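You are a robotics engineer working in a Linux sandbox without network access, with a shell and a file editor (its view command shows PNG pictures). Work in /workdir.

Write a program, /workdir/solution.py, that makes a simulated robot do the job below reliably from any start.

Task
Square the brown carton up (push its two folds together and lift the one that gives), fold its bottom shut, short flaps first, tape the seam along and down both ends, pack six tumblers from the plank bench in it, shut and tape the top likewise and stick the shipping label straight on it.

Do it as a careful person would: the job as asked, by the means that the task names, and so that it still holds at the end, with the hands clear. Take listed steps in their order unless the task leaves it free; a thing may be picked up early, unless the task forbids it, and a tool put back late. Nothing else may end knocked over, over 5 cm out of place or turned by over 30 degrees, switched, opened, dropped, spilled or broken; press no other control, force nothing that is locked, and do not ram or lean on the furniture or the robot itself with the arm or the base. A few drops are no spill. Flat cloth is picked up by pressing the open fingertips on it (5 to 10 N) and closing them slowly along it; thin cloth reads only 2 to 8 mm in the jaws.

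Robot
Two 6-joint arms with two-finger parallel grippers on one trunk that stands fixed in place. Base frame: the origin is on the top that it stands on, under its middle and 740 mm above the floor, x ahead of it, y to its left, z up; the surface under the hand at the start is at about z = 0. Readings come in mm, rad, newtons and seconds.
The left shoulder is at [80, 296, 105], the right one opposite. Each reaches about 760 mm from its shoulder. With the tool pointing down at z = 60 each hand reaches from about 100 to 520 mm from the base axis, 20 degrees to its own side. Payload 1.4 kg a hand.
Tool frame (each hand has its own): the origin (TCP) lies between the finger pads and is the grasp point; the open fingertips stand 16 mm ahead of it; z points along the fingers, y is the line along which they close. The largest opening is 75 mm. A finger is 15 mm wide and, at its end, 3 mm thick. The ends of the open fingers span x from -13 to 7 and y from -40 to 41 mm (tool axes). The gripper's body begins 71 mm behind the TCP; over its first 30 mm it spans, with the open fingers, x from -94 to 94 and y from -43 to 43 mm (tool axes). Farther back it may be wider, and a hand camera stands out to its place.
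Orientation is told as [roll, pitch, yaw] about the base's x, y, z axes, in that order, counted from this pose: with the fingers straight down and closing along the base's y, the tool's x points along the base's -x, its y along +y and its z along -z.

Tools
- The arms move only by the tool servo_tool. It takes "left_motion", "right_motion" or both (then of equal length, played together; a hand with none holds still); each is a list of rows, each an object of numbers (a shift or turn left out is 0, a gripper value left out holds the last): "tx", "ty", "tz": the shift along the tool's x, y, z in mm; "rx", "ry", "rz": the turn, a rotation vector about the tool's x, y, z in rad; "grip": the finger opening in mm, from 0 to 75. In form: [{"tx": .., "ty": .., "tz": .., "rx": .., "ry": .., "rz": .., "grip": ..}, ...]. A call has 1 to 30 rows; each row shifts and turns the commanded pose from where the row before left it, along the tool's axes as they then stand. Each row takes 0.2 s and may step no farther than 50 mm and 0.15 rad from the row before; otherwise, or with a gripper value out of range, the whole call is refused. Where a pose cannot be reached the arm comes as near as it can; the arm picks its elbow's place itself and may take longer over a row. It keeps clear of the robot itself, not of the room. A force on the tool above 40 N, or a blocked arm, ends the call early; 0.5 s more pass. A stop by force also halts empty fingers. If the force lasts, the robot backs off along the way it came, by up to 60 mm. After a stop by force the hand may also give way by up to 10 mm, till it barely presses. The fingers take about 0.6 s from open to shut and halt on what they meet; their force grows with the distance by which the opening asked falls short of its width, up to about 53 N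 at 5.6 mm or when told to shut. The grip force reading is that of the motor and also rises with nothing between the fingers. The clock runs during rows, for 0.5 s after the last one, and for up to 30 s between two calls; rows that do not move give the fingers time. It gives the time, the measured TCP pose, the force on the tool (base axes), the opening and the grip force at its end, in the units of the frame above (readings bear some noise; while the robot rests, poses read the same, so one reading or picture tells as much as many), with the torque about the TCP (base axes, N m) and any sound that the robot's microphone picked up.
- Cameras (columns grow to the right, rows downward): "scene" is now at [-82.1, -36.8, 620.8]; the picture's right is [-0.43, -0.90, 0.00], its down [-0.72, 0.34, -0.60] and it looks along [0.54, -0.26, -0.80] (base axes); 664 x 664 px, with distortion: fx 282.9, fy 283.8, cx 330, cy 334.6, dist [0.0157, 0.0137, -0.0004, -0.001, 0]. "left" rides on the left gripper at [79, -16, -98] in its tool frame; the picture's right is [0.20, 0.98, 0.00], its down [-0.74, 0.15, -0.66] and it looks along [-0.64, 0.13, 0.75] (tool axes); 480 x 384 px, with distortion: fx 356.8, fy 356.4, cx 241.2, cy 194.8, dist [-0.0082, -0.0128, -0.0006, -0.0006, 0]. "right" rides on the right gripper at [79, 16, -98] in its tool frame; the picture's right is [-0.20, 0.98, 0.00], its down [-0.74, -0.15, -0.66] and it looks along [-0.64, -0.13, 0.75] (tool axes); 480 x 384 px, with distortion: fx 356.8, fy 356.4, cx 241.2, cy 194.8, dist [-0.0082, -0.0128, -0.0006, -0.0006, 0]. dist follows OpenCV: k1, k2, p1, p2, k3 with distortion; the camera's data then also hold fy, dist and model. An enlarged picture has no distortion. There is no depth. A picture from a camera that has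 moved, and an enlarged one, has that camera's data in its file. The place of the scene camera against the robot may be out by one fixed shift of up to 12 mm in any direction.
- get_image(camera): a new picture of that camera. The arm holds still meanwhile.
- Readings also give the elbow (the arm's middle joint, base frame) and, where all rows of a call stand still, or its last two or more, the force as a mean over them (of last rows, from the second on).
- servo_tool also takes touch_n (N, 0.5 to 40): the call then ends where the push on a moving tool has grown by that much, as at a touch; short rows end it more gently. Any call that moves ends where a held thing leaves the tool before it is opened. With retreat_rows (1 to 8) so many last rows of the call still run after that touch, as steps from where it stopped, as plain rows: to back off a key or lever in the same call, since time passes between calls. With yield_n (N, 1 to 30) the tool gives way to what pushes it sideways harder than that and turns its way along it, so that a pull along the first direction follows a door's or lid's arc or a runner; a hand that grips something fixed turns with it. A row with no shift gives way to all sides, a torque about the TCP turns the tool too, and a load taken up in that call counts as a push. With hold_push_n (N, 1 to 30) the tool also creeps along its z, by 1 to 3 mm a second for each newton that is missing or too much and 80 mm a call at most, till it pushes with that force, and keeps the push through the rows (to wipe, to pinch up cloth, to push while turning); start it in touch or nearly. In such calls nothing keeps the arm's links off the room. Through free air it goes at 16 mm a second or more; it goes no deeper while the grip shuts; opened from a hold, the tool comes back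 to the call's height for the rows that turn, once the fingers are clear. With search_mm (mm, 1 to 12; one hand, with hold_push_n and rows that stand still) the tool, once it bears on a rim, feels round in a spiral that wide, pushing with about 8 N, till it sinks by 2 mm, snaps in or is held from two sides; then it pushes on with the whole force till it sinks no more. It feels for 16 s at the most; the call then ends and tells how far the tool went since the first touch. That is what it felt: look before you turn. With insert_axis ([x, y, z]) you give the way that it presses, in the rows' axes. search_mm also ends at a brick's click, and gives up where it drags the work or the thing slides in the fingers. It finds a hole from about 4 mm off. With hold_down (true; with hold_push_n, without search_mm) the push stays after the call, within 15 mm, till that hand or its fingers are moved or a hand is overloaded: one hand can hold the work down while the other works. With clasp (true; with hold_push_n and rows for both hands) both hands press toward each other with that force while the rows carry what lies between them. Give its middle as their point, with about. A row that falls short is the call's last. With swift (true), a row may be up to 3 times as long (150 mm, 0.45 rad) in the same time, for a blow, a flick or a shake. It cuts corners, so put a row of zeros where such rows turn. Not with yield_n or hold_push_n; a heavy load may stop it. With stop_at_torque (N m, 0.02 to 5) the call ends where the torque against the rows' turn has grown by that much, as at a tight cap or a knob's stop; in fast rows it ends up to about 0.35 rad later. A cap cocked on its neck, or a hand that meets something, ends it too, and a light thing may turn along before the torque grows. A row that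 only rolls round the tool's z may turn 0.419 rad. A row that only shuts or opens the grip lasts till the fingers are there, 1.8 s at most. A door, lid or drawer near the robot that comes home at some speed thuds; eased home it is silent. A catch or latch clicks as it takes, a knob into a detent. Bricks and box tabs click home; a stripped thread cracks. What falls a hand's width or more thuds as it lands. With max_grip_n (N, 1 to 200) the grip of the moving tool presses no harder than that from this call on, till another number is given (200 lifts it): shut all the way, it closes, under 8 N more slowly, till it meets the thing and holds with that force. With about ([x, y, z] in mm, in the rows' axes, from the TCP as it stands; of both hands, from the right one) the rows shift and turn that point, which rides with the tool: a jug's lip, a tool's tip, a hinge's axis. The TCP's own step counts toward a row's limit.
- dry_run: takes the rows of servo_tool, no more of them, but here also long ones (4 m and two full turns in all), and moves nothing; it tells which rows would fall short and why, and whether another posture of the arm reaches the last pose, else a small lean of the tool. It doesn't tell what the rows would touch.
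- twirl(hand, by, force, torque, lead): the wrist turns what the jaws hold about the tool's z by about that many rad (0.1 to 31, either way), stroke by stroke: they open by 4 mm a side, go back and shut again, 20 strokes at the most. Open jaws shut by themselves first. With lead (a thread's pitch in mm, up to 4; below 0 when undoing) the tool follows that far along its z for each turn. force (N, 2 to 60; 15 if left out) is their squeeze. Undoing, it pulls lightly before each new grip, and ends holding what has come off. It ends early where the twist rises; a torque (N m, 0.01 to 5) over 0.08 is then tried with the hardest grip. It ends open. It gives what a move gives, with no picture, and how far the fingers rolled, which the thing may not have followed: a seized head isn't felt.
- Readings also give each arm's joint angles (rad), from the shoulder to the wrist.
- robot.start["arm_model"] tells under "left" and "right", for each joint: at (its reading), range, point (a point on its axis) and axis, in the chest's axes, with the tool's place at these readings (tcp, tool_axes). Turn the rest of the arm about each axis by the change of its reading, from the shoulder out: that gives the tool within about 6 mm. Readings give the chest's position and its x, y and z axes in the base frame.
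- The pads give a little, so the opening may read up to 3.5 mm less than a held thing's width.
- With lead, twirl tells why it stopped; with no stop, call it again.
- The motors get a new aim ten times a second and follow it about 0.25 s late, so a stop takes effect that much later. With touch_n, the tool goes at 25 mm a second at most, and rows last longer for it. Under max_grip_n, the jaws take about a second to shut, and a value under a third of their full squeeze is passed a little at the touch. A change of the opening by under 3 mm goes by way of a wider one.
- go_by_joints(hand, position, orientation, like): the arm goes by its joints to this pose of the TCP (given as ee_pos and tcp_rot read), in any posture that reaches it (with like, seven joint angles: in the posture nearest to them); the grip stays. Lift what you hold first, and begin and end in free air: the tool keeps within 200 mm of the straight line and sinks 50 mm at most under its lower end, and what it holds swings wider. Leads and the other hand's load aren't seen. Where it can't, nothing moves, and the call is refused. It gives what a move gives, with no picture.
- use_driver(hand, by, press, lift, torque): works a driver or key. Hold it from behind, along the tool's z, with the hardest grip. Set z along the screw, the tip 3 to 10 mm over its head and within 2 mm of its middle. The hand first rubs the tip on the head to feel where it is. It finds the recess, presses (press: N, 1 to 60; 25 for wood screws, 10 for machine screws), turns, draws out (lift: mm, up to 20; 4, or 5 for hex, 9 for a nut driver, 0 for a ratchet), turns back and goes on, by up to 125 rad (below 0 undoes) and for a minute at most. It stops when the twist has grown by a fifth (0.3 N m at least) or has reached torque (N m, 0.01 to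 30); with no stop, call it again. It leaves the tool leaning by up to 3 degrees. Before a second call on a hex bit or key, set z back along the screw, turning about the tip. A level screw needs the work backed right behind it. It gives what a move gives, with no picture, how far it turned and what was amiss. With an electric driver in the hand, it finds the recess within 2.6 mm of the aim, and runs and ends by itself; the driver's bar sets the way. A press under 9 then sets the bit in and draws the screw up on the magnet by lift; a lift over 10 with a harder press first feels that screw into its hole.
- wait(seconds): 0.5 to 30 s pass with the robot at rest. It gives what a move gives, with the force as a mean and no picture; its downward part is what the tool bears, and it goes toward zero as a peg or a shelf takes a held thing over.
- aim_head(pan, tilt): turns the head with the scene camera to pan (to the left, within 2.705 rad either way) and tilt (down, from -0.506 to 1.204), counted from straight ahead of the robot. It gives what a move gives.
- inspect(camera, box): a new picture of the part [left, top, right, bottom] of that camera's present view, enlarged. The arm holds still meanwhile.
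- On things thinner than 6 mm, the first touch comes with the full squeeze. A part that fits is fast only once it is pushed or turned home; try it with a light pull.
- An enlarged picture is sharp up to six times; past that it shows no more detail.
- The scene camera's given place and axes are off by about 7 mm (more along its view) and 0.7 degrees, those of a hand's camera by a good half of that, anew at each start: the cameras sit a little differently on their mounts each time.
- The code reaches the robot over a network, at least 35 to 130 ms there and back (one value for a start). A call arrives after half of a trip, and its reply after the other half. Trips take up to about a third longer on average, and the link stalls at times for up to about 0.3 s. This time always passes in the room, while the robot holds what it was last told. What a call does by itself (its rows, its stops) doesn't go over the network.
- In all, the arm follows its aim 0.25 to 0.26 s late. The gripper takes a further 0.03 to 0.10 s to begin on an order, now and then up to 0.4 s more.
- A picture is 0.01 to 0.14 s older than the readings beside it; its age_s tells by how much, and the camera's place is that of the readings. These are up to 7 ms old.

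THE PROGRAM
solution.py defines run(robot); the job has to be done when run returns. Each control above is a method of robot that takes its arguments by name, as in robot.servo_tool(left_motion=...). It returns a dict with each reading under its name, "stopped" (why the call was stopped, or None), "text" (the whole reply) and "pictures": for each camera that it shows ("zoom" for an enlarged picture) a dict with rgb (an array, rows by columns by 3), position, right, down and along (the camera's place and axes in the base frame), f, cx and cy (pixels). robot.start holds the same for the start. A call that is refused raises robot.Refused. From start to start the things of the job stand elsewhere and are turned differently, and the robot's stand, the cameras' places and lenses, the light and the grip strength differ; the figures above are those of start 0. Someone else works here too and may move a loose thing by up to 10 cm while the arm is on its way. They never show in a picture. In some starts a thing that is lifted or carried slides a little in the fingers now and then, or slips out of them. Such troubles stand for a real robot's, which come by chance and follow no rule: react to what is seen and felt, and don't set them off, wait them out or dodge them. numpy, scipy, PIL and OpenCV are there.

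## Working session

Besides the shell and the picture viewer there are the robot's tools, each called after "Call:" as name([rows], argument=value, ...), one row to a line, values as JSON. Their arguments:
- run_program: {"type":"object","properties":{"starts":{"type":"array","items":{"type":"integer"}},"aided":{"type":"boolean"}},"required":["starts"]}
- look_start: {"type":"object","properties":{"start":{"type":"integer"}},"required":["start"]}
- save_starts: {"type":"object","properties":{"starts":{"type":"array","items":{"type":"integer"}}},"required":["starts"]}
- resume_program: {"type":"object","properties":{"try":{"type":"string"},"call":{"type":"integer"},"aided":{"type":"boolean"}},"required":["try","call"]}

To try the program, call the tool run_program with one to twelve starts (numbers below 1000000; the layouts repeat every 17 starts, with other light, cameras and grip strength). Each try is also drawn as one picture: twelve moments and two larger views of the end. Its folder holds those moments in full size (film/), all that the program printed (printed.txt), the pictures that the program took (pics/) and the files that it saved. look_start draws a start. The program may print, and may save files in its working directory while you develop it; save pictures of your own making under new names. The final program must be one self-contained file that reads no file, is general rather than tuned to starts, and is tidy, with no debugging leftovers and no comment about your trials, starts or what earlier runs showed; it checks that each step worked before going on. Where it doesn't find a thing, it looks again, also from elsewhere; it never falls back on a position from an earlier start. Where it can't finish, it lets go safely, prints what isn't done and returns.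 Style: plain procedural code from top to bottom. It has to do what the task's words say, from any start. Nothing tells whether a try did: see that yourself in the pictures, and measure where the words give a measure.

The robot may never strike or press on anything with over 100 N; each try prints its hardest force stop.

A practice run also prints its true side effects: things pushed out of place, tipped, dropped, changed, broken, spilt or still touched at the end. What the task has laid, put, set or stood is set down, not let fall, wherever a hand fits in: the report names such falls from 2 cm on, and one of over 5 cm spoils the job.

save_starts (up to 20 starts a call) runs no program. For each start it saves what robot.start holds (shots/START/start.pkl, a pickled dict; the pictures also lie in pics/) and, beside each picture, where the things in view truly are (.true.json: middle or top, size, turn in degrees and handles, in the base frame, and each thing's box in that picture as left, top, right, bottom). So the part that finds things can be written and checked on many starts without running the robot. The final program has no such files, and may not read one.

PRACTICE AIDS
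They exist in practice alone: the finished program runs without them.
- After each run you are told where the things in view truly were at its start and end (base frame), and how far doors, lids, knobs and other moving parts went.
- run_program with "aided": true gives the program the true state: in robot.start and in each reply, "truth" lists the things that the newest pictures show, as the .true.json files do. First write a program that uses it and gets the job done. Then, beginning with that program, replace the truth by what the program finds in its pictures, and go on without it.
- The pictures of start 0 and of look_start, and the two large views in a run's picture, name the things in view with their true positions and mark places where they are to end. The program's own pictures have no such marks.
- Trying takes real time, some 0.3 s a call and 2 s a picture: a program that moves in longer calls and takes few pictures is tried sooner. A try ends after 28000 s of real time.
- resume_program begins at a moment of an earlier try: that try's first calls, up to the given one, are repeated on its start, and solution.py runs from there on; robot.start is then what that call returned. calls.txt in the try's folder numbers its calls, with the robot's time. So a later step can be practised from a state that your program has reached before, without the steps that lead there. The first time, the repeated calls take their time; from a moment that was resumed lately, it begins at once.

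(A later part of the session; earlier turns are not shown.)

Call:
run_program(starts=[182,183,184,185,186,187,188,189,190,191,192,193])

```text
start 182: the program ran to its end; ended at 1125 s after 616 calls; force stops 0; side effects: none; picture: runs/107_start182/film.png
truly, at the start (base frame, mm): brown carton middle [316.0, -478.0, 2.0], turned -26.0 degrees; tumbler middle [398.0, -177.0, 29.0], turned -14.0 degrees; brown carton inside top [299.0, -513.0, 74.0], turned -26.0 degrees; tumbler middle [376.0, -321.0, 29.0], turned -38.0 degrees; tumbler middle [297.0, -277.0, 29.0], turned -58.0 degrees; tumbler middle [450.0, -280.0, 29.0], turned -43.0 degrees; tumbler middle [309.0, -126.0, 29.0], turned -40.0 degrees; tumbler middle [236.0, -200.0, 29.0], turned -49.0 degrees; shipping label middle [552.0, -396.0, 75.0], turned -18.0 degrees; brown carton left bottom flap middle [256.0, -535.0, 8.0], turned to 0.0 degrees (shut 90.0, open 0.0); brown carton front bottom flap middle [281.0, -551.0, 2.0], turned to 0.0 degrees (shut 90.0, open 0.0); brown carton left wall middle [289.0, -465.0, 8.0], turned to 2.0 degrees (shut 90.0, open 0.0); brown carton back bottom flap middle [407.0, -611.0, 11.0], turned to 0.0 degrees (shut 90.0, open 0.0); brown carton left top flap middle [323.0, -395.0, 8.0], turned to 0.0 degrees (shut 90.0, open 0.0); brown carton back wall middle [443.0, -538.0, 11.0], turned to 178.0 degrees (shut 90.0, open 0.0); brown carton front top flap middle [351.0, -404.0, 2.0], turned to 0.0 degrees (shut 90.0, open 0.0)
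truly, at the end (base frame, mm): brown carton middle [176.0, 36.0, 47.0], turned 10.0 degrees; tumbler middle [184.0, 1.0, 33.0], turned -165.0 degrees; shipping label middle [181.0, -7.0, 95.0], turned 100.0 degrees; brown carton back top flap middle [201.0, -69.0, 93.0], turned to 89.9 degrees (shut 90.0, open 0.0)
truly, parts that move: brown carton left bottom flap turns from 90 (shut) to 0 (open) degrees: 0 at the start, 0 to 153 on the way, 89.7 at the end; brown carton front bottom flap turns from 90 (shut) to 0 (open) degrees: 0 at the start, 0 to 90.4 on the way, 90 at the end; brown carton left wall turns from 90 (shut) to 0 (open) degrees: 2 at the start, 2 to 135 on the way, 87.2 at the end; brown carton back bottom flap turns from 90 (shut) to 0 (open) degrees: 0 at the start, -0.2 to 90.4 on the way, 90 at the end; brown carton left top flap turns from 90 (shut) to 0 (open) degrees: 0 at the start, -1.5 to 109 on the way, 89.9 at the end; brown carton back wall turns from 90 (shut) to 0 (open) degrees: 178 at the start, 45 to 178 on the way, 92.8 at the end; brown carton front top flap turns from 90 (shut) to 0 (open) degrees: 0 at the start, 0 to 90.3 on the way, 90.2 at the end; brown carton back top flap turns from 90 (shut) to 0 (open) degrees: 0 at the start, 0 to 90.3 on the way, 89.9 at the end
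The carton is packed, taped and labelled.

start 183: the program ran to its end; ended at 1352 s after 702 calls; force stops 0; side effects: none; picture: runs/107_start183/film.png
truly, at the start (base frame, mm): tumbler middle [239.0, -89.0, 29.0], turned -45.0 degrees; tumbler middle [296.0, -261.0, 29.0], turned -45.0 degrees; tumbler middle [296.0, -146.0, 29.0], turned -45.0 degrees; tumbler middle [239.0, -204.0, 29.0], turned -45.0 degrees; tumbler middle [354.0, -204.0, 29.0], turned -45.0 degrees; tumbler middle [182.0, -146.0, 29.0], turned -45.0 degrees; shipping label middle [469.0, -267.0, 75.0], turned -45.0 degrees; label feeder middle [492.0, -243.0, 38.0], turned -45.0 degrees; brown carton left top flap middle [376.0, -387.0, 8.0], turned to 0.0 degrees (shut 90.0, open 0.0); brown carton front top flap middle [400.0, -406.0, 2.0], turned to 0.0 degrees (shut 90.0, open 0.0); brown carton left wall middle [322.0, -442.0, 8.0], turned to 2.0 degrees (shut 90.0, open 0.0); brown carton back top flap middle [499.0, -505.0, 11.0], turned to 0.0 degrees (shut 90.0, open 0.0); brown carton left bottom flap middle [267.0, -497.0, 8.0], turned to 0.0 degrees (shut 90.0, open 0.0); brown carton front bottom flap middle [285.0, -521.0, 2.0], turned to 0.0 degrees (shut 90.0, open 0.0); brown carton back wall middle [442.0, -562.0, 11.0], turned to 178.0 degrees (shut 90.0, open 0.0); brown carton back bottom flap middle [384.0, -620.0, 11.0], turned to 0.0 degrees (shut 90.0, open 0.0)
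truly, at the end (base frame, mm): brown carton middle [177.0, 30.0, 47.0], turned 10.0 degrees; tumbler middle [182.0, -4.0, 33.0], turned 54.0 degrees; shipping label middle [179.0, -17.0, 95.0], turned 98.0 degrees; brown carton back top flap middle [199.0, -75.0, 93.0], turned to 89.8 degrees (shut 90.0, open 0.0)
truly, parts that move: brown carton left top flap turns from 90 (shut) to 0 (open) degrees: 0 at the start, -2.1 to 112.9 on the way, 89.8 at the end; brown carton front top flap turns from 90 (shut) to 0 (open) degrees: 0 at the start, 0 to 90.2 on the way, 90.1 at the end; brown carton left wall turns from 90 (shut) to 0 (open) degrees: 2 at the start, 2 to 135 on the way, 88.3 at the end; brown carton back top flap turns from 90 (shut) to 0 (open) degrees: 0 at the start, 0 to 90.3 on the way, 89.8 at the end; brown carton left bottom flap turns from 90 (shut) to 0 (open) degrees: 0 at the start, 0 to 152.8 on the way, 89.7 at the end; brown carton front bottom flap turns from 90 (shut) to 0 (open) degrees: 0 at the start, 0 to 90.4 on the way, 90 at the end; brown carton back wall turns from 90 (shut) to 0 (open) degrees: 178 at the start, 45 to 178 on the way, 91.7 at the end; brown carton back bottom flap turns from 90 (shut) to 0 (open) degrees: 0 at the start, -0.2 to 90.3 on the way, 90 at the end
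The carton is packed, taped and labelled.

start 184: the program ran to its end; ended at 1177 s after 629 calls; force stops 0; side effects: none; picture: runs/107_start184/film.png
truly, at the start (base frame, mm): tumbler middle [296.0, -146.0, 29.0], turned -45.0 degrees; tumbler middle [239.0, -89.0, 29.0], turned -45.0 degrees; tumbler middle [354.0, -204.0, 29.0], turned -45.0 degrees; tumbler middle [296.0, -261.0, 29.0], turned -45.0 degrees; tumbler middle [239.0, -204.0, 29.0], turned -45.0 degrees; tumbler middle [182.0, -146.0, 29.0], turned -45.0 degrees; shipping label middle [469.0, -267.0, 75.0], turned -45.0 degrees; label feeder middle [492.0, -243.0, 38.0], turned -45.0 degrees; brown carton left top flap middle [376.0, -387.0, 8.0], turned to 0.0 degrees (shut 90.0, open 0.0); brown carton front top flap middle [400.0, -406.0, 2.0], turned to 0.0 degrees (shut 90.0, open 0.0); brown carton left wall middle [322.0, -442.0, 8.0], turned to 2.0 degrees (shut 90.0, open 0.0); brown carton back top flap middle [499.0, -505.0, 11.0], turned to 0.0 degrees (shut 90.0, open 0.0); brown carton left bottom flap middle [267.0, -497.0, 8.0], turned to 0.0 degrees (shut 90.0, open 0.0); brown carton front bottom flap middle [285.0, -521.0, 2.0], turned to 0.0 degrees (shut 90.0, open 0.0); brown carton back wall middle [442.0, -562.0, 11.0], turned to 178.0 degrees (shut 90.0, open 0.0); brown carton back bottom flap middle [384.0, -620.0, 11.0], turned to 0.0 degrees (shut 90.0, open 0.0)
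truly, at the end (base frame, mm): brown carton middle [174.0, 33.0, 47.0], turned 10.0 degrees; tumbler middle [181.0, -5.0, 33.0], turned 53.0 degrees; shipping label middle [184.0, -9.0, 95.0], turned 100.0 degrees; brown carton back top flap middle [199.0, -72.0, 93.0], turned to 89.9 degrees (shut 90.0, open 0.0)
truly, parts that move: brown carton left top flap turns from 90 (shut) to 0 (open) degrees: 0 at the start, -1.5 to 113.1 on the way, 89.9 at the end; brown carton front top flap turns from 90 (shut) to 0 (open) degrees: 0 at the start, 0 to 90.3 on the way, 90.2 at the end; brown carton left wall turns from 90 (shut) to 0 (open) degrees: 2 at the start, 2 to 135 on the way, 87.2 at the end; brown carton back top flap turns from 90 (shut) to 0 (open) degrees: 0 at the start, 0 to 90.3 on the way, 89.9 at the end; brown carton left bottom flap turns from 90 (shut) to 0 (open) degrees: 0 at the start, 0 to 152.8 on the way, 89.7 at the end; brown carton front bottom flap turns from 90 (shut) to 0 (open) degrees: 0 at the start, -1.5 to 90.4 on the way, 90 at the end; brown carton back wall turns from 90 (shut) to 0 (open) degrees: 178 at the start, 45 to 178 on the way, 92.8 at the end; brown carton back bottom flap turns from 90 (shut) to 0 (open) degrees: 0 at the start, -1.5 to 90.3 on the way, 90 at the end
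While packing the tumblers: a tumbler is not where it was
The carton is packed, taped and labelled.

start 185: the program ran to its end; ended at 1177 s after 652 calls; force stops 0; side effects: none; picture: runs/107_start185/film.png
truly, at the start (base frame, mm): brown carton middle [343.0, -463.0, 2.0], turned -45.0 degrees; tumbler middle [296.0, -261.0, 29.0], turned -45.0 degrees; tumbler middle [182.0, -146.0, 29.0], turned -45.0 degrees; tumbler middle [354.0, -204.0, 29.0], turned -45.0 degrees; tumbler middle [239.0, -89.0, 29.0], turned -45.0 degrees; tumbler middle [239.0, -204.0, 29.0], turned -45.0 degrees; tumbler middle [296.0, -146.0, 29.0], turned -45.0 degrees; shipping label middle [469.0, -267.0, 75.0], turned -45.0 degrees; label feeder middle [492.0, -243.0, 38.0], turned -45.0 degrees; brown carton left top flap middle [376.0, -387.0, 8.0], turned to 0.0 degrees (shut 90.0, open 0.0); brown carton front top flap middle [400.0, -406.0, 2.0], turned to 0.0 degrees (shut 90.0, open 0.0); brown carton left wall middle [322.0, -442.0, 8.0], turned to 2.0 degrees (shut 90.0, open 0.0); brown carton back top flap middle [499.0, -505.0, 11.0], turned to 0.0 degrees (shut 90.0, open 0.0); brown carton left bottom flap middle [267.0, -497.0, 8.0], turned to 0.0 degrees (shut 90.0, open 0.0); brown carton front bottom flap middle [285.0, -521.0, 2.0], turned to 0.0 degrees (shut 90.0, open 0.0); brown carton back wall middle [442.0, -562.0, 11.0], turned to 178.0 degrees (shut 90.0, open 0.0)
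truly, at the end (base frame, mm): brown carton middle [174.0, 38.0, 47.0], turned 10.0 degrees; tumbler middle [180.0, 4.0, 33.0], turned -46.0 degrees; shipping label middle [186.0, -8.0, 95.0], turned 100.0 degrees; brown carton back top flap middle [199.0, -67.0, 93.0], turned to 89.9 degrees (shut 90.0, open 0.0)
truly, parts that move: brown carton left top flap turns from 90 (shut) to 0 (open) degrees: 0 at the start, -1.5 to 113.8 on the way, 89.9 at the end; brown carton front top flap turns from 90 (shut) to 0 (open) degrees: 0 at the start, 0 to 90.3 on the way, 90.2 at the end; brown carton left wall turns from 90 (shut) to 0 (open) degrees: 2 at the start, 2 to 135 on the way, 87.5 at the end; brown carton back top flap turns from 90 (shut) to 0 (open) degrees: 0 at the start, 0 to 90.3 on the way, 89.9 at the end; brown carton left bottom flap turns from 90 (shut) to 0 (open) degrees: 0 at the start, 0 to 152.5 on the way, 89.7 at the end; brown carton front bottom flap turns from 90 (shut) to 0 (open) degrees: 0 at the start, -1.5 to 90.4 on the way, 90 at the end; brown carton back wall turns from 90 (shut) to 0 (open) degrees: 178 at the start, 45 to 178 on the way, 92.5 at the end; brown carton back bottom flap turns from 90 (shut) to 0 (open) degrees: 0 at the start, -1.5 to 90.3 on the way, 90 at the end
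While making room: a move ended early: stopped in row 5 (left hand): the held thing left the tool; the commanded pose is now the measured one
The carton is packed, taped and labelled.

start 186: the program ran to its end; ended at 1187 s after 612 calls; force stops 1, the hardest at 40 N; side effects: none; picture: runs/107_start186/film.png
truly, at the start (base frame, mm): tumbler middle [296.0, -261.0, 29.0], turned -45.0 degrees; tumbler middle [296.0, -146.0, 29.0], turned -45.0 degrees; tumbler middle [239.0, -89.0, 29.0], turned -45.0 degrees; tumbler middle [182.0, -146.0, 29.0], turned -45.0 degrees; tumbler middle [239.0, -204.0, 29.0], turned -45.0 degrees; tumbler middle [354.0, -204.0, 29.0], turned -45.0 degrees; shipping label middle [469.0, -267.0, 75.0], turned -45.0 degrees; label feeder middle [492.0, -243.0, 38.0], turned -45.0 degrees; brown carton left top flap middle [376.0, -387.0, 8.0], turned to 0.0 degrees (shut 90.0, open 0.0); brown carton front top flap middle [400.0, -406.0, 2.0], turned to 0.0 degrees (shut 90.0, open 0.0); brown carton left wall middle [322.0, -442.0, 8.0], turned to 2.0 degrees (shut 90.0, open 0.0); brown carton back top flap middle [499.0, -505.0, 11.0], turned to 0.0 degrees (shut 90.0, open 0.0); brown carton left bottom flap middle [267.0, -497.0, 8.0], turned to 0.0 degrees (shut 90.0, open 0.0); brown carton front bottom flap middle [285.0, -521.0, 2.0], turned to 0.0 degrees (shut 90.0, open 0.0); brown carton back wall middle [442.0, -562.0, 11.0], turned to 178.0 degrees (shut 90.0, open 0.0); brown carton back bottom flap middle [384.0, -620.0, 11.0], turned to 0.0 degrees (shut 90.0, open 0.0)
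truly, at the end (base frame, mm): brown carton middle [177.0, 38.0, 47.0], turned 11.0 degrees; tumbler middle [198.0, -68.0, 33.0], turned 27.0 degrees; tumbler middle [187.0, 3.0, 33.0], turned 53.0 degrees; shipping label middle [195.0, -57.0, 95.0], turned 101.0 degrees; brown carton back top flap middle [201.0, -67.0, 93.0], turned to 90.1 degrees (shut 90.0, open 0.0)
truly, parts that move: brown carton left top flap turns from 90 (shut) to 0 (open) degrees: 0 at the start, -0.4 to 112.2 on the way, 89.8 at the end; brown carton front top flap turns from 90 (shut) to 0 (open) degrees: 0 at the start, 0 to 90.3 on the way, 90.2 at the end; brown carton left wall turns from 90 (shut) to 0 (open) degrees: 2 at the start, 2 to 135 on the way, 88.2 at the end; brown carton back top flap turns from 90 (shut) to 0 (open) degrees: 0 at the start, 0 to 90.3 on the way, 90.1 at the end; brown carton left bottom flap turns from 90 (shut) to 0 (open) degrees: 0 at the start, 0 to 153 on the way, 89.7 at the end; brown carton front bottom flap turns from 90 (shut) to 0 (open) degrees: 0 at the start, -0.2 to 90.4 on the way, 90 at the end; brown carton back wall turns from 90 (shut) to 0 (open) degrees: 178 at the start, 45 to 178 on the way, 91.8 at the end; brown carton back bottom flap turns from 90 (shut) to 0 (open) degrees: 0 at the start, -0.3 to 90.3 on the way, 90 at the end
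While putting the tape gun back: a move ended early: stopped in row 5 (right hand): the force on the tool passed its limit at 40 N (the readings are from after the stop); the commanded pose is now the measured one
The carton is packed, taped and labelled.

start 187: the program ran to its end; ended at 1173 s after 652 calls; force stops 0; side effects: none; picture: runs/107_start187/film.png
truly, at the start (base frame, mm): tumbler middle [315.0, -142.0, 29.0], turned -34.0 degrees; brown carton inside top [215.0, -459.0, 74.0], turned -48.0 degrees; tumbler middle [351.0, -256.0, 29.0], turned -64.0 degrees; tumbler middle [171.0, -127.0, 29.0], turned -77.0 degrees; tumbler middle [250.0, -197.0, 29.0], turned -54.0 degrees; tumbler middle [475.0, -276.0, 29.0], turned -133.0 degrees; tumbler middle [272.0, -50.0, 29.0], turned -69.0 degrees; shipping label middle [414.0, -134.0, 75.0], turned -40.0 degrees; brown carton front top flap middle [306.0, -379.0, 2.0], turned to 0.0 degrees (shut 90.0, open 0.0); brown carton left top flap middle [283.0, -359.0, 8.0], turned to 0.0 degrees (shut 90.0, open 0.0); label feeder middle [436.0, -109.0, 38.0], turned -40.0 degrees; brown carton back top flap middle [399.0, -483.0, 11.0], turned to 0.0 degrees (shut 90.0, open 0.0); brown carton left wall middle [225.0, -410.0, 8.0], turned to 2.0 degrees (shut 90.0, open 0.0); brown carton back wall middle [338.0, -537.0, 11.0], turned to 178.0 degrees (shut 90.0, open 0.0); brown carton left bottom flap middle [167.0, -462.0, 8.0], turned to 0.0 degrees (shut 90.0, open 0.0); brown carton front bottom flap middle [184.0, -487.0, 2.0], turned to 0.0 degrees (shut 90.0, open 0.0)
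truly, at the end (base frame, mm): brown carton middle [176.0, 32.0, 47.0], turned 9.0 degrees; tumbler middle [197.0, -78.0, 33.0], turned 100.0 degrees; shipping label middle [186.0, -11.0, 95.0], turned 98.0 degrees; brown carton back top flap middle [198.0, -74.0, 93.0], turned to 89.9 degrees (shut 90.0, open 0.0); brown carton right top flap middle [255.0, -30.0, 89.0], turned to 89.9 degrees (shut 90.0, open 0.0)
truly, parts that move: brown carton front top flap turns from 90 (shut) to 0 (open) degrees: 0 at the start, 0 to 90.3 on the way, 90.2 at the end; brown carton left top flap turns from 90 (shut) to 0 (open) degrees: 0 at the start, 0 to 112.8 on the way, 89.9 at the end; brown carton back top flap turns from 90 (shut) to 0 (open) degrees: 0 at the start, 0 to 90.3 on the way, 89.9 at the end; brown carton left wall turns from 90 (shut) to 0 (open) degrees: 2 at the start, 2 to 135 on the way, 87.5 at the end; brown carton back wall turns from 90 (shut) to 0 (open) degrees: 178 at the start, 45 to 178 on the way, 92.5 at the end; brown carton left bottom flap turns from 90 (shut) to 0 (open) degrees: 0 at the start, 0 to 152.7 on the way, 89.7 at the end; brown carton front bottom flap turns from 90 (shut) to 0 (open) degrees: 0 at the start, -0.1 to 90.3 on the way, 90 at the end; brown carton back bottom flap turns from 90 (shut) to 0 (open) degrees: 0 at the start, -0.3 to 90.3 on the way, 90 at the end
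While making room: a tumbler is not where it was
The carton is packed, taped and labelled.

start 188: the program ran to its end; ended at 1029 s after 593 calls; force stops 0; side effects: none; picture: runs/107_start188/film.png
truly, at the start (base frame, mm): tumbler middle [195.0, 112.0, 29.0], turned -94.0 degrees; brown carton inside top [70.0, -47.0, 74.0], turned -88.0 degrees; tumbler middle [309.0, 158.0, 29.0], turned -108.0 degrees; tumbler middle [353.0, -70.0, 29.0], turned 85.0 degrees; tumbler middle [124.0, 98.0, 29.0], turned -89.0 degrees; tumbler middle [308.0, 283.0, 29.0], turned -96.0 degrees; tumbler middle [228.0, 220.0, 29.0], turned -58.0 degrees; shipping label middle [432.0, 66.0, 75.0], turned -114.0 degrees; red tape gun middle [258.0, -422.0, 29.0], turned 5.0 degrees; carton leaflet middle [606.0, -262.0, 133.0], turned -86.0 degrees; brown carton back top flap middle [196.0, -183.0, 11.0], turned to 0.0 degrees (shut 90.0, open 0.0); label feeder middle [462.0, 52.0, 38.0], turned -114.0 degrees; brown carton back wall middle [115.0, -186.0, 11.0], turned to 178.0 degrees (shut 90.0, open 0.0); brown carton front top flap middle [191.0, -43.0, 2.0], turned to 0.0 degrees (shut 90.0, open 0.0); brown carton left top flap middle [186.0, -13.0, 8.0], turned to 0.0 degrees (shut 90.0, open 0.0); brown carton back bottom flap middle [33.0, -189.0, 11.0], turned to 0.0 degrees (shut 90.0, open 0.0)
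truly, at the end (base frame, mm): brown carton middle [175.0, 38.0, 47.0], turned 11.0 degrees; tumbler middle [189.0, 4.0, 33.0], turned -173.0 degrees; shipping label middle [199.0, -57.0, 95.0], turned -80.0 degrees; brown carton back top flap middle [201.0, -66.0, 93.0], turned to 90.2 degrees (shut 90.0, open 0.0)
truly, parts that move: brown carton back top flap turns from 90 (shut) to 0 (open) degrees: 0 at the start, 0 to 90.3 on the way, 90.2 at the end; brown carton back wall turns from 90 (shut) to 0 (open) degrees: 178 at the start, 45 to 178 on the way, 92.8 at the end; brown carton front top flap turns from 90 (shut) to 0 (open) degrees: 0 at the start, 0 to 90.3 on the way, 90.2 at the end; brown carton left top flap turns from 90 (shut) to 0 (open) degrees: 0 at the start, 0 to 112.6 on the way, 89.9 at the end; brown carton back bottom flap turns from 90 (shut) to 0 (open) degrees: 0 at the start, -1.5 to 90.3 on the way, 90 at the end; brown carton left wall turns from 90 (shut) to 0 (open) degrees: 2 at the start, 2 to 135 on the way, 87.2 at the end; brown carton left bottom flap turns from 90 (shut) to 0 (open) degrees: 0 at the start, 0 to 151.8 on the way, 89.7 at the end; brown carton front bottom flap turns from 90 (shut) to 0 (open) degrees: 0 at the start, -1.4 to 90.3 on the way, 90 at the end
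While making room: a tumbler is not where it was
The carton is packed, taped and labelled.

start 189: the program ran to its end; ended at 1111 s after 611 calls; force stops 0; side effects: none; picture: runs/107_start189/film.png
truly, at the start (base frame, mm): tumbler middle [269.0, 6.0, 29.0], turned -106.0 degrees; brown carton inside top [144.0, -153.0, 74.0], turned -86.0 degrees; tumbler middle [337.0, 95.0, 29.0], turned -98.0 degrees; tumbler middle [184.0, 84.0, 29.0], turned -82.0 degrees; tumbler middle [309.0, 208.0, 29.0], turned -109.0 degrees; tumbler middle [212.0, 179.0, 29.0], turned -66.0 degrees; tumbler middle [186.0, 9.0, 29.0], turned -96.0 degrees; shipping label middle [384.0, -43.0, 75.0], turned -92.0 degrees; brown carton back top flap middle [275.0, -283.0, 11.0], turned to 0.0 degrees (shut 90.0, open 0.0); carton leaflet middle [591.0, -367.0, 133.0], turned -81.0 degrees; brown carton back wall middle [194.0, -289.0, 11.0], turned to 178.0 degrees (shut 90.0, open 0.0); brown carton front top flap middle [264.0, -143.0, 2.0], turned to 0.0 degrees (shut 90.0, open 0.0); brown carton left top flap middle [258.0, -114.0, 8.0], turned to 0.0 degrees (shut 90.0, open 0.0); label feeder middle [417.0, -45.0, 38.0], turned -92.0 degrees; red tape gun middle [173.0, -487.0, 29.0], turned 15.0 degrees; brown carton left wall middle [181.0, -120.0, 8.0], turned to 2.0 degrees (shut 90.0, open 0.0)
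truly, at the end (base frame, mm): brown carton middle [166.0, 34.0, 47.0], turned 13.0 degrees; tumbler middle [173.0, -3.0, 33.0], turned -143.0 degrees; shipping label middle [181.0, -10.0, 95.0], turned -77.0 degrees; brown carton back top flap middle [194.0, -71.0, 93.0], turned to 90.0 degrees (shut 90.0, open 0.0)
truly, parts that move: brown carton back top flap turns from 90 (shut) to 0 (open) degrees: 0 at the start, 0 to 90.4 on the way, 90 at the end; brown carton back wall turns from 90 (shut) to 0 (open) degrees: 178 at the start, 45 to 178 on the way, 91.6 at the end; brown carton front top flap turns from 90 (shut) to 0 (open) degrees: 0 at the start, 0 to 90.3 on the way, 90.3 at the end; brown carton left top flap turns from 90 (shut) to 0 (open) degrees: 0 at the start, -1.5 to 112.8 on the way, 89.9 at the end; brown carton left wall turns from 90 (shut) to 0 (open) degrees: 2 at the start, 2 to 135 on the way, 88.4 at the end; brown carton left bottom flap turns from 90 (shut) to 0 (open) degrees: 0 at the start, 0 to 152.8 on the way, 89.7 at the end; brown carton front bottom flap turns from 90 (shut) to 0 (open) degrees: 0 at the start, 0 to 90.4 on the way, 90 at the end; brown carton back bottom flap turns from 90 (shut) to 0 (open) degrees: 0 at the start, 0 to 90.4 on the way, 90 at the end
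The carton is packed, taped and labelled.

start 190: the program ran to its end; ended at 1129 s after 627 calls; force stops 0; side effects: none; picture: runs/107_start190/film.png
truly, at the start (base frame, mm): brown carton middle [272.0, -392.0, 2.0], turned -45.0 degrees; tumbler middle [346.0, -245.0, 29.0], turned 52.0 degrees; tumbler middle [414.0, -317.0, 29.0], turned -146.0 degrees; tumbler middle [168.0, -18.0, 29.0], turned -45.0 degrees; tumbler middle [226.0, -190.0, 29.0], turned -45.0 degrees; tumbler middle [111.0, -76.0, 29.0], turned -45.0 degrees; tumbler middle [283.0, -133.0, 29.0], turned -45.0 degrees; shipping label middle [398.0, -196.0, 75.0], turned -45.0 degrees; brown carton front top flap middle [330.0, -335.0, 2.0], turned to 0.0 degrees (shut 90.0, open 0.0); brown carton left top flap middle [306.0, -316.0, 8.0], turned to 0.0 degrees (shut 90.0, open 0.0); label feeder middle [421.0, -173.0, 38.0], turned -45.0 degrees; brown carton back top flap middle [429.0, -434.0, 11.0], turned to 0.0 degrees (shut 90.0, open 0.0); brown carton left wall middle [251.0, -371.0, 8.0], turned to 2.0 degrees (shut 90.0, open 0.0); brown carton back wall middle [371.0, -491.0, 11.0], turned to 178.0 degrees (shut 90.0, open 0.0); brown carton left bottom flap middle [196.0, -426.0, 8.0], turned to 0.0 degrees (shut 90.0, open 0.0); brown carton front bottom flap middle [215.0, -450.0, 2.0], turned to 0.0 degrees (shut 90.0, open 0.0)
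truly, at the end (base frame, mm): brown carton middle [174.0, 40.0, 47.0], turned 12.0 degrees; tumbler middle [197.0, -66.0, 33.0], turned 64.0 degrees; tumbler middle [181.0, 6.0, 33.0], turned 45.0 degrees; shipping label middle [197.0, -55.0, 95.0], turned -76.0 degrees; brown carton back top flap middle [198.0, -66.0, 93.0], turned to 90.1 degrees (shut 90.0, open 0.0)
truly, parts that move: brown carton front top flap turns from 90 (shut) to 0 (open) degrees: 0 at the start, 0 to 90.3 on the way, 90.2 at the end; brown carton left top flap turns from 90 (shut) to 0 (open) degrees: 0 at the start, 0 to 113.1 on the way, 89.8 at the end; brown carton back top flap turns from 90 (shut) to 0 (open) degrees: 0 at the start, -0.1 to 90.3 on the way, 90.1 at the end; brown carton left wall turns from 90 (shut) to 0 (open) degrees: 2 at the start, 2 to 135 on the way, 89.4 at the end; brown carton back wall turns from 90 (shut) to 0 (open) degrees: 178 at the start, 45 to 178 on the way, 90.6 at the end; brown carton left bottom flap turns from 90 (shut) to 0 (open) degrees: 0 at the start, 0 to 152.9 on the way, 89.7 at the end; brown carton front bottom flap turns from 90 (shut) to 0 (open) degrees: 0 at the start, 0 to 90.4 on the way, 90 at the end; brown carton back bottom flap turns from 90 (shut) to 0 (open) degrees: 0 at the start, 0 to 90.3 on the way, 90 at the end
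While making room: a tumbler is not where it was
The carton is packed, taped and labelled.

start 191: the program ran to its end; ended at 1228 s after 657 calls; force stops 0; side effects: none; picture: runs/107_start191/film.png
truly, at the start (base frame, mm): tumbler middle [239.0, -89.0, 29.0], turned -45.0 degrees; tumbler middle [400.0, -301.0, 29.0], turned 38.0 degrees; tumbler middle [239.0, -204.0, 29.0], turned -45.0 degrees; tumbler middle [354.0, -204.0, 29.0], turned -45.0 degrees; tumbler middle [296.0, -146.0, 29.0], turned -45.0 degrees; tumbler middle [182.0, -146.0, 29.0], turned -45.0 degrees; shipping label middle [469.0, -267.0, 75.0], turned -45.0 degrees; label feeder middle [492.0, -243.0, 38.0], turned -45.0 degrees; brown carton left top flap middle [376.0, -387.0, 8.0], turned to 0.0 degrees (shut 90.0, open 0.0); brown carton front top flap middle [400.0, -406.0, 2.0], turned to 0.0 degrees (shut 90.0, open 0.0); brown carton left wall middle [322.0, -442.0, 8.0], turned to 2.0 degrees (shut 90.0, open 0.0); brown carton back top flap middle [499.0, -505.0, 11.0], turned to 0.0 degrees (shut 90.0, open 0.0); brown carton left bottom flap middle [267.0, -497.0, 8.0], turned to 0.0 degrees (shut 90.0, open 0.0); brown carton front bottom flap middle [285.0, -521.0, 2.0], turned to 0.0 degrees (shut 90.0, open 0.0); brown carton back wall middle [442.0, -562.0, 11.0], turned to 178.0 degrees (shut 90.0, open 0.0); brown carton back bottom flap middle [384.0, -620.0, 11.0], turned to 0.0 degrees (shut 90.0, open 0.0)
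truly, at the end (base frame, mm): brown carton middle [176.0, 30.0, 47.0], turned 10.0 degrees; tumbler middle [187.0, -5.0, 33.0], turned 48.0 degrees; shipping label middle [185.0, -17.0, 95.0], turned 103.0 degrees; brown carton back top flap middle [202.0, -75.0, 93.0], turned to 89.7 degrees (shut 90.0, open 0.0)
truly, parts that move: brown carton left top flap turns from 90 (shut) to 0 (open) degrees: 0 at the start, -1.3 to 112.3 on the way, 89.7 at the end; brown carton front top flap turns from 90 (shut) to 0 (open) degrees: 0 at the start, 0 to 90.3 on the way, 89.7 at the end; brown carton left wall turns from 90 (shut) to 0 (open) degrees: 2 at the start, 2 to 135 on the way, 87.3 at the end; brown carton back top flap turns from 90 (shut) to 0 (open) degrees: 0 at the start, 0 to 90.3 on the way, 89.7 at the end; brown carton left bottom flap turns from 90 (shut) to 0 (open) degrees: 0 at the start, 0 to 152.3 on the way, 89.7 at the end; brown carton front bottom flap turns from 90 (shut) to 0 (open) degrees: 0 at the start, -1.5 to 90.4 on the way, 90 at the end; brown carton back wall turns from 90 (shut) to 0 (open) degrees: 178 at the start, 45 to 178 on the way, 92.7 at the end; brown carton back bottom flap turns from 90 (shut) to 0 (open) degrees: 0 at the start, -1.5 to 90.3 on the way, 90 at the end
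The carton is packed, taped and labelled.

start 192: the program ran to its end; ended at 1138 s after 633 calls; force stops 0; side effects: none; picture: runs/107_start192/film.png
truly, at the start (base frame, mm): brown carton middle [343.0, -463.0, 2.0], turned -45.0 degrees; tumbler middle [296.0, -261.0, 29.0], turned -45.0 degrees; tumbler middle [182.0, -146.0, 29.0], turned -45.0 degrees; tumbler middle [354.0, -204.0, 29.0], turned -45.0 degrees; tumbler middle [239.0, -89.0, 29.0], turned -45.0 degrees; tumbler middle [239.0, -204.0, 29.0], turned -45.0 degrees; tumbler middle [515.0, -372.0, 29.0], turned 117.0 degrees; shipping label middle [469.0, -267.0, 75.0], turned -45.0 degrees; label feeder middle [492.0, -243.0, 38.0], turned -45.0 degrees; brown carton left top flap middle [376.0, -387.0, 8.0], turned to 0.0 degrees (shut 90.0, open 0.0); brown carton front top flap middle [400.0, -406.0, 2.0], turned to 0.0 degrees (shut 90.0, open 0.0); brown carton left wall middle [322.0, -442.0, 8.0], turned to 2.0 degrees (shut 90.0, open 0.0); brown carton back top flap middle [499.0, -505.0, 11.0], turned to 0.0 degrees (shut 90.0, open 0.0); brown carton left bottom flap middle [267.0, -497.0, 8.0], turned to 0.0 degrees (shut 90.0, open 0.0); brown carton front bottom flap middle [285.0, -521.0, 2.0], turned to 0.0 degrees (shut 90.0, open 0.0); brown carton back wall middle [442.0, -562.0, 11.0], turned to 178.0 degrees (shut 90.0, open 0.0)
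truly, at the end (base frame, mm): brown carton middle [177.0, 36.0, 47.0], turned 9.0 degrees; tumbler middle [186.0, 3.0, 33.0], turned 51.0 degrees; tumbler middle [197.0, -70.0, 33.0], turned 28.0 degrees; shipping label middle [187.0, -7.0, 95.0], turned 100.0 degrees; brown carton back top flap middle [201.0, -70.0, 93.0], turned to 89.8 degrees (shut 90.0, open 0.0)
truly, parts that move: brown carton left top flap turns from 90 (shut) to 0 (open) degrees: 0 at the start, -1.1 to 111.7 on the way, 89.7 at the end; brown carton front top flap turns from 90 (shut) to 0 (open) degrees: 0 at the start, 0 to 90.3 on the way, 90 at the end; brown carton left wall turns from 90 (shut) to 0 (open) degrees: 2 at the start, 2 to 135 on the way, 87.2 at the end; brown carton back top flap turns from 90 (shut) to 0 (open) degrees: 0 at the start, 0 to 90.3 on the way, 89.8 at the end; brown carton left bottom flap turns from 90 (shut) to 0 (open) degrees: 0 at the start, 0 to 152.4 on the way, 89.7 at the end; brown carton front bottom flap turns from 90 (shut) to 0 (open) degrees: 0 at the start, -1.5 to 90.3 on the way, 90 at the end; brown carton back wall turns from 90 (shut) to 0 (open) degrees: 178 at the start, 45 to 178 on the way, 92.8 at the end; brown carton right top flap turns from 90 (shut) to 0 (open) degrees: -0 at the start, -0.3 to 111.6 on the way, 89.7 at the end
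While making room: a tumbler is not where it was
The carton is packed, taped and labelled.

start 193: the program ran to its end; ended at 1451 s after 796 calls; force stops 1, the hardest at 40 N; side effects: none; picture: runs/107_start193/film.png
truly, at the start (base frame, mm): tumbler middle [261.0, -50.0, 29.0], turned -55.0 degrees; tumbler middle [19.0, -126.0, 29.0], turned -20.0 degrees; tumbler middle [266.0, -179.0, 29.0], turned -23.0 degrees; tumbler middle [318.0, 9.0, 29.0], turned -47.0 degrees; tumbler middle [354.0, -227.0, 29.0], turned 131.0 degrees; tumbler middle [183.0, -140.0, 29.0], turned -26.0 degrees; shipping label middle [364.0, -103.0, 75.0], turned -65.0 degrees; brown carton back top flap middle [403.0, -379.0, 11.0], turned to 0.0 degrees (shut 90.0, open 0.0); brown carton front top flap middle [273.0, -328.0, 2.0], turned to 0.0 degrees (shut 90.0, open 0.0); brown carton left top flap middle [244.0, -320.0, 8.0], turned to 0.0 degrees (shut 90.0, open 0.0); brown carton back wall middle [374.0, -454.0, 11.0], turned to 178.0 degrees (shut 90.0, open 0.0); label feeder middle [394.0, -89.0, 38.0], turned -65.0 degrees; brown carton left wall middle [215.0, -392.0, 8.0], turned to 2.0 degrees (shut 90.0, open 0.0); brown carton back bottom flap middle [344.0, -530.0, 11.0], turned to 0.0 degrees (shut 90.0, open 0.0); brown carton front bottom flap middle [214.0, -479.0, 2.0], turned to 0.0 degrees (shut 90.0, open 0.0); brown carton left bottom flap middle [187.0, -465.0, 8.0], turned to 0.0 degrees (shut 90.0, open 0.0)
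truly, at the end (base frame, mm): brown carton middle [174.0, 34.0, 47.0], turned 9.0 degrees; tumbler middle [191.0, -79.0, 33.0], turned 78.0 degrees; shipping label middle [382.0, 4.0, 0.0], turned 21.0 degrees; brown carton back top flap middle [198.0, -72.0, 93.0], turned to 90.3 degrees (shut 90.0, open 0.0)
truly, parts that move: brown carton back top flap turns from 90 (shut) to 0 (open) degrees: 0 at the start, 0 to 90.3 on the way, 90.3 at the end; brown carton front top flap turns from 90 (shut) to 0 (open) degrees: 0 at the start, 0 to 90.3 on the way, 90.2 at the end; brown carton left top flap turns from 90 (shut) to 0 (open) degrees: 0 at the start, -2 to 111.9 on the way, 89.9 at the end; brown carton back wall turns from 90 (shut) to 0 (open) degrees: 178 at the start, 45 to 178 on the way, 92.8 at the end; brown carton left wall turns from 90 (shut) to 0 (open) degrees: 2 at the start, 2 to 135 on the way, 87.2 at the end; brown carton back bottom flap turns from 90 (shut) to 0 (open) degrees: 0 at the start, 0 to 90.3 on the way, 90 at the end; brown carton front bottom flap turns from 90 (shut) to 0 (open) degrees: 0 at the start, 0 to 90.3 on the way, 90 at the end; brown carton left bottom flap turns from 90 (shut) to 0 (open) degrees: 0 at the start, 0 to 153.2 on the way, 89.7 at the end
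While sticking the label on: a move ended early: stopped in row 1 (right hand): the force on the tool passed its limit at 40 N (the readings are from after the stop); the commanded pose is now the measured one
While sticking the label on: the label does not lie on the carton
While sticking the label on: the label does not lie on the carton
While sticking the label on: the label does not lie on the carton
While sticking the label on: the label does not lie on the carton
While sticking the label on: the label does not lie on the carton
While sticking the label on: the label does not lie on the carton
While sticking the label on: the label does not lie on the carton
While sticking the label on: the label does not lie on the carton
Not done: sticking the label on.
```

```bash
cd /workdir; cat src/l_label.py; cat runs/107_start193/printed.txt | head -5 | cut -c1-200; awk '$1>=640' runs/107_start193/calls.txt | head -90 | tr '\n' ';'; ls runs/107_start193/pics | tail -120 | tr '\n' ' '
```

```text
# ---------------------------------------------------------------- the label

LABEL_SITES = [place(240, -60, 30), place(200, 40, 10), place(200, -40, -20), place(230, 40, 35), place(260, -100, 30),
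               place(200, 40, -25), place(180, 100, 0), place(220, -120, 0), place(200, -120, 35)]
LABEL_OUTLINE = np.array([(x, y, z) for x, z in ((50, -18), (0, -5)) for y in (-38, 38)], float)
DAB_OPENING = 18


def pinch(azimuth, lean, up, back=0):
    """The fingers above and below the label's free end, in the label's frame."""
    return fingers_at(vec(-35, -20 * np.sin(azimuth), 0) - back * rz(azimuth) @ X, wedge(azimuth, np.pi / 2 - lean, up))


def laying_poses(spot, azimuth, up, pitch):
    """The label hangs steeply, touches down with its far end and is bent down along the spot. Held aslant, it veers a
    little toward where the fingers point."""
    x, z = 50 - 85 * np.cos(pitch + 0.08), 85 * np.sin(pitch + 0.08)
    spot = spot @ place(0, 0, -1.2 * np.sign(azimuth))
    return [spot @ pose((along, 0, height), ry(pitch)) @ pose(35 * X) @ pinch(azimuth, 0, up)
            for along, height in ((x, z + 40), (x, z + 10), (x, z - 2), (x - 10, z - 14), (x - 24, z - 32), (-28, 22))]


def dab_poses(hand, label, spots, other=None):
    """The roomiest way to press the fingertips on these spots of the label: above each, then on it."""
    turns = (leaning(-SIDE[hand] * azimuth, tilt) @ rz(roll)
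             for tilt in (0.3, 0.5, 0.7) for azimuth in (0.9, 1.25, 0.5, 1.6) for roll in (0, 0.7, -0.7))
    return roomiest(hand, ([fingers_at(apply(label, (*spot, z)), R) for spot in spots for z in (35, 0)] for R in turns),
                    DAB_OPENING, ['carton'], other, ample=12)


def label_plan():
    """The best way to pick the label and to lay it along the seam on one half of the carton, with the carton where it
    stands or at another site: its margin, the site, the spot on the carton, the poses for picking, and for laying the
    hand, its grip, its poses and those of the helping hand."""
    label, here, best = STATE['label'], STATE['carton'], (-np.inf,)
    for site in [here] + LABEL_SITES:
        note_carton(here, TOP_TAPED)
        limit = 14 if site is here else min(14, carrying_room(site))
        note_carton(site, TOP_TAPED)
        for hand, azimuth, up in itertools.product(('right', 'left'), np.radians([0, 25, -25, 50, -50, 75, -75]), (1, -1)):
            if best[0] >= limit:
                break
            ways = ([shifted(label @ pinch(azimuth, lean, up, 35), 50 * Z), label @ pinch(azimuth, lean, up, 35),
                     label @ pinch(azimuth, lean, up), shifted(label @ pinch(azimuth, lean, up), 75 * Z)] for lean in (0.4, 0.5, 0.3))
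            picking, pick = roomiest(hand, ways, 30, ['label', 'feeder'], ample=limit)
            for side, turn, pitch in itertools.product((-1, 1), (0, 180), (1.0, 1.15)):
                if picking <= best[0]:
                    break
                spot = site @ place(0, 26 * side, turn) @ pose(97 * Z)
                laying, lay = roomiest(hand, [laying_poses(spot, azimuth, up, pitch)], 0, ample=picking)
                if laying > best[0]:
                    helping, help_poses = dab_poses(OTHER[hand], spot, [(27, 0)], arm_at(hand, lay[-1], 0))
                    if min(laying, helping + 2) > best[0]:
                        way = (hand, pinch(azimuth, 0, up), lay, help_poses)
                        best = (min(laying, helping + 2), site, inverse(site) @ spot, pick, way)
                        DEV['azimuth'] = (np.degrees(azimuth), up, side, turn)  # DEV
        if best[0] >= 11:
            break
    note_carton(here, TOP_TAPED)
    print('label plan', round(best[0]), best[1][:2, 3], round(np.degrees(yaw_of(best[1]))), best[4][0], DEV['azimuth'])  # DEV
    return best


def confirm_label():
    """With the hands beside it, makes sure that the label still lies where it did, from the head or else from a hand."""
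    label = STATE['label']
    if not (label_shows(look_at(corners(label, (-90, 90), (-80, 80), (0,))), label) or any(label_shows(look(h), label) for h in SIDE)):
        raise Trouble('the label has been moved')


def showing_poses(hand, grip, near):
    """Poses above the carton, like the one given, in which the held label faces the head camera."""
    def miss(q, middle):
        label = true_pose(hand, q) @ inverse(grip)
        return np.r_[label[:3, 2] - unit(STATE['overview']['T'][:3, 3] - label[:3, 3]), (label[:3, 3] - middle) / 250, (q - like) / 30]

    low, high = np.add(joint_range(hand), [[0.1], [-0.1]])
    like = np.clip(true_joints(hand, near), low + 1e-3, high - 1e-3)
    for middle in STATE['carton'][:3, 3] + [(0, 0, 200), (30, 0, 250), (50, -70 * SIDE[hand], 230), (0, -70 * SIDE[hand], 300)]:
        fit = least_squares(miss, like, bounds=(low, high), args=(middle,))
        if np.linalg.norm(fit.fun[:3]) < 0.3:
            yield [true_pose(hand, fit.x)]


def label_slip(hand, grip, near):
    """Shows the held label to the head camera. Gives the shift and turn by which it has slid in the fingers."""
    margin, way = roomiest(hand, showing_poses(hand, grip, near), ample=20)
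    if margin < 10:
        return np.eye(4)
    travel(**{hand: way[0]})
    pause(0.5)
    frame = where(hand) @ inverse(grip)
    label, size = fit_label(look_at(corners(frame, (-90, 90), (-80, 80), (0,))), frame)
    slip = inverse(frame) @ label
    print('label slip', slip[:2, 3], np.degrees(yaw_of(slip)), size, margin)  # DEV
    return slip if np.abs(size - (100, 76)).max() < 8 and abs(yaw_of(slip)) > 0.05 else np.eye(4)


def hold_label(hand, grip):
    set_grip(hand, 0, max_grip_n=200)
    STATE['holding'][hand] = ('label', None, None)
    STATE['held'][hand] = apply(inverse(grip), LABEL_OUTLINE)


def pick_label(pick, hand, grip):
    """Pinches the label off the feeder."""
    if hand in STATE['holding']:
        let_go(hand, 30)
    park(OTHER[hand])
    travel({hand: 30}, **{hand: pick[0]})
    confirm_label()
    lead = steer(hand, pick[1], within=2, step=15)
    steer(hand, pick[2], lead=lead, within=2)
    hold_label(hand, grip)
    move(step=6, **{hand: pick[3]})


def dab(hand, T, push):
    """Presses straight down at T, without a sideways slide."""
    lead = steer(hand, shifted(T, 14 * Z), within=2, axes=(1, 1, 0))
    move(step=6, **{hand: shifted(pushing(hand, T, -push * Z), lead)})


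def lay_label(hand, grip, lay, help_poses):
    """Lays the label that is in the fingers, or clings to one; the other hand pins it while they slide off."""
    helper = OTHER[hand]
    hold_label(hand, grip)
    slip = label_slip(hand, grip, lay[0])
    lay = [T @ inverse(slip @ grip) @ grip for T in lay]
    travel(**{hand: lay[0]})
    lead = 0 * Z
    for T in lay[1:]:
        lead = steer(hand, T, lead=lead, within=2, step=6)
    STATE['held'][hand] = np.zeros((0, 3))
    travel({helper: DAB_OPENING}, **{helper: help_poses[0]})
    dab(helper, help_poses[1], 8)
    snap()  # DEV
    let_go(hand, 16)
    move(step=6, **{hand: aim(hand) @ pose(-50 * Z)})
    snap()  # DEV
    move(step=15, **{helper: help_poses[0], hand: raised(hand, aim(hand), 20)})
    park('left', 'right')


def label_on_carton():
    """The pose of the label if it lies where it was meant to go, else None."""
    see_carton()
    label, size = fit_label(STATE['carton view'], STATE['carton'] @ STATE['label spot'])
    print('label', (inverse(STATE['carton']) @ label)[:2, 3], np.degrees(yaw_of(inverse(STATE['carton']) @ label)), size)  # DEV
    return label if np.abs(size - (100, 76)).max() < 15 else None


def smooth_label(label):
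    """Presses the label on from its middle to its corners."""
    spots = [(0, 0), (20, 0), (-20, 0), (-35, 22), (-35, -22), (35, -22), (35, 22)]
    _, poses, hand = max(((*dab_poses(h, label, spots), h) for h in SIDE), key=lambda plan: plan[0])
    print('smooth', _, hand)  # DEV
    travel({hand: DAB_OPENING}, **{hand: poses[0]})
    for above, T in zip(poses[::2], poses[1::2]):
        move(step=20, **{hand: above})
        dab(hand, T, 8)
        move(step=12, **{hand: above})
    park(hand)
While sticking the label on: a move ended early: stopped in row 1 (right hand): the force on the tool passed its limit at 40 N (the readings are from after the stop); the commanded pose is now the mea
While sticking the label on: the label does not lie on the carton
While sticking the label on: the label does not lie on the carton
While sticking the label on: the label does not lie on the carton
While sticking the label on: the label does not lie on the carton
640 1205.1 s wait;641 1205.2 s inspect;642 1209.9 s servo_tool;643 1211.7 s servo_tool;644 1212.9 s servo_tool;645 1214.1 s servo_tool;646 1215.5 s servo_tool;647 1217.2 s servo_tool;648 1220.5 s servo_tool;649 1221.7 s servo_tool;650 1222.5 s servo_tool;651 1224.5 s servo_tool;652 1225.5 s servo_tool;653 1227.9 s servo_tool;654 1229.3 s servo_tool;655 1233.0 s servo_tool;656 1233.1 s inspect;657 1234.2 s go_by_joints;658 1235.0 s go_by_joints;659 1235.1 s inspect;660 1235.5 s inspect;661 1235.9 s get_image;662 1236.5 s inspect;663 1236.7 s inspect;664 1237.8 s servo_tool;665 1242.8 s servo_tool;666 1243.9 s wait;667 1244.0 s inspect;668 1248.7 s servo_tool;669 1250.5 s servo_tool;670 1251.7 s servo_tool;671 1252.9 s servo_tool;672 1254.3 s servo_tool;673 1256.0 s servo_tool;674 1259.2 s servo_tool;675 1260.4 s servo_tool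;676 1261.2 s servo_tool;677 1263.3 s servo_tool;678 1264.3 s servo_tool;679 1266.7 s servo_tool;680 1268.1 s servo_tool;681 1272.0 s servo_tool;682 1272.1 s inspect;683 1273.2 s go_by_joints;684 1274.0 s go_by_joints;685 1274.1 s inspect;686 1274.5 s inspect;687 1274.9 s get_image;688 1275.5 s inspect;689 1275.7 s inspect;690 1276.8 s servo_tool;691 1281.7 s servo_tool;692 1282.8 s wait;693 1282.9 s inspect;694 1287.6 s servo_tool;695 1289.4 s servo_tool;696 1290.2 s servo_tool;697 1291.5 s servo_tool;698 1292.2 s servo_tool;699 1293.5 s servo_tool;700 1294.3 s servo_tool;701 1295.7 s servo_tool;702 1297.3 s servo_tool;703 1300.5 s servo_tool;704 1301.7 s servo_tool;705 1303.7 s servo_tool;706 1304.7 s servo_tool;707 1307.2 s servo_tool;708 1308.6 s servo_tool;709 1312.3 s servo_tool;710 1312.3 s inspect;711 1313.4 s go_by_joints;712 1314.2 s go_by_joints;713 1314.3 s inspect;714 1314.7 s inspect;715 1315.2 s get_image;716 1315.7 s inspect;717 1316.0 s inspect;718 1317.1 s servo_tool;719 1322.0 s servo_tool;720 1323.1 s wait;721 1323.2 s inspect;722 1328.1 s servo_tool;723 1329.9 s servo_tool;724 1331.1 s servo_tool;725 1332.4 s servo_tool;726 1333.8 s servo_tool;727 1335.4 s servo_tool;728 1336.2 s servo_tool;729 1339.4 s servo_tool;615_zoom.json 615_zoom.png 616_scene.json 616_scene.png 617_zoom.json 617_zoom.png 619_zoom.json 619_zoom.png 630_zoom.json 630_zoom.png 631_zoom.json 631_zoom.png 632_scene.json 632_scene.png 633_zoom.json 633_zoom.png 634_zoom.json 634_zoom.png 638_zoom.json 638_zoom.png 653_zoom.json 653_zoom.png 657_zoom.json 657_zoom.png 658_zoom.json 658_zoom.png 659_scene.json 659_scene.png 660_zoom.json 660_zoom.png 661_zoom.json 661_zoom.png 665_zoom.json 665_zoom.png 683_zoom.json 683_zoom.png 686_zoom.json 686_zoom.png 687_zoom.json 687_zoom.png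 688_scene.json 688_scene.png 689_zoom.json 689_zoom.png 690_zoom.json 690_zoom.png 694_zoom.json 694_zoom.png 709_zoom.json 709_zoom.png 712_zoom.json 712_zoom.png 713_zoom.json 713_zoom.png 714_scene.json 714_scene.png 715_zoom.json 715_zoom.png 716_zoom.json 716_zoom.png 720_zoom.json 720_zoom.png 735_zoom.json 735_zoom.png 738_zoom.json 738_zoom.png 739_zoom.json 739_zoom.png 740_scene.json 740_scene.png 741_zoom.json 741_zoom.png 742_zoom.json 742_zoom.png 746_zoom.json 746_zoom.png 763_zoom.json 763_zoom.png 766_zoom.json 766_zoom.png 767_zoom.json 767_zoom.png 768_scene.json 768_scene.png 769_zoom.json 769_zoom.png 770_zoom.json 770_zoom.png 774_zoom.json 774_zoom.png 789_zoom.json 789_zoom.png 792_zoom.json 792_zoom.png 793_zoom.json 793_zoom.png 794_scene.json 794_scene.png 795_zoom.json 795_zoom.png 796_zoom.json 796_zoom.png 800_zoom.json 800_zoom.png 815_zoom.json 815_zoom.png 818_zoom.json 818_zoom.png 819_zoom.json 819_zoom.png 820_scene.json 820_scene.png 821_zoom.json 821_zoom.png 822_zoom.json 822_zoom.png 826_zoom.json 826_zoom.png 842_zoom.json 842_zoom.png 
```

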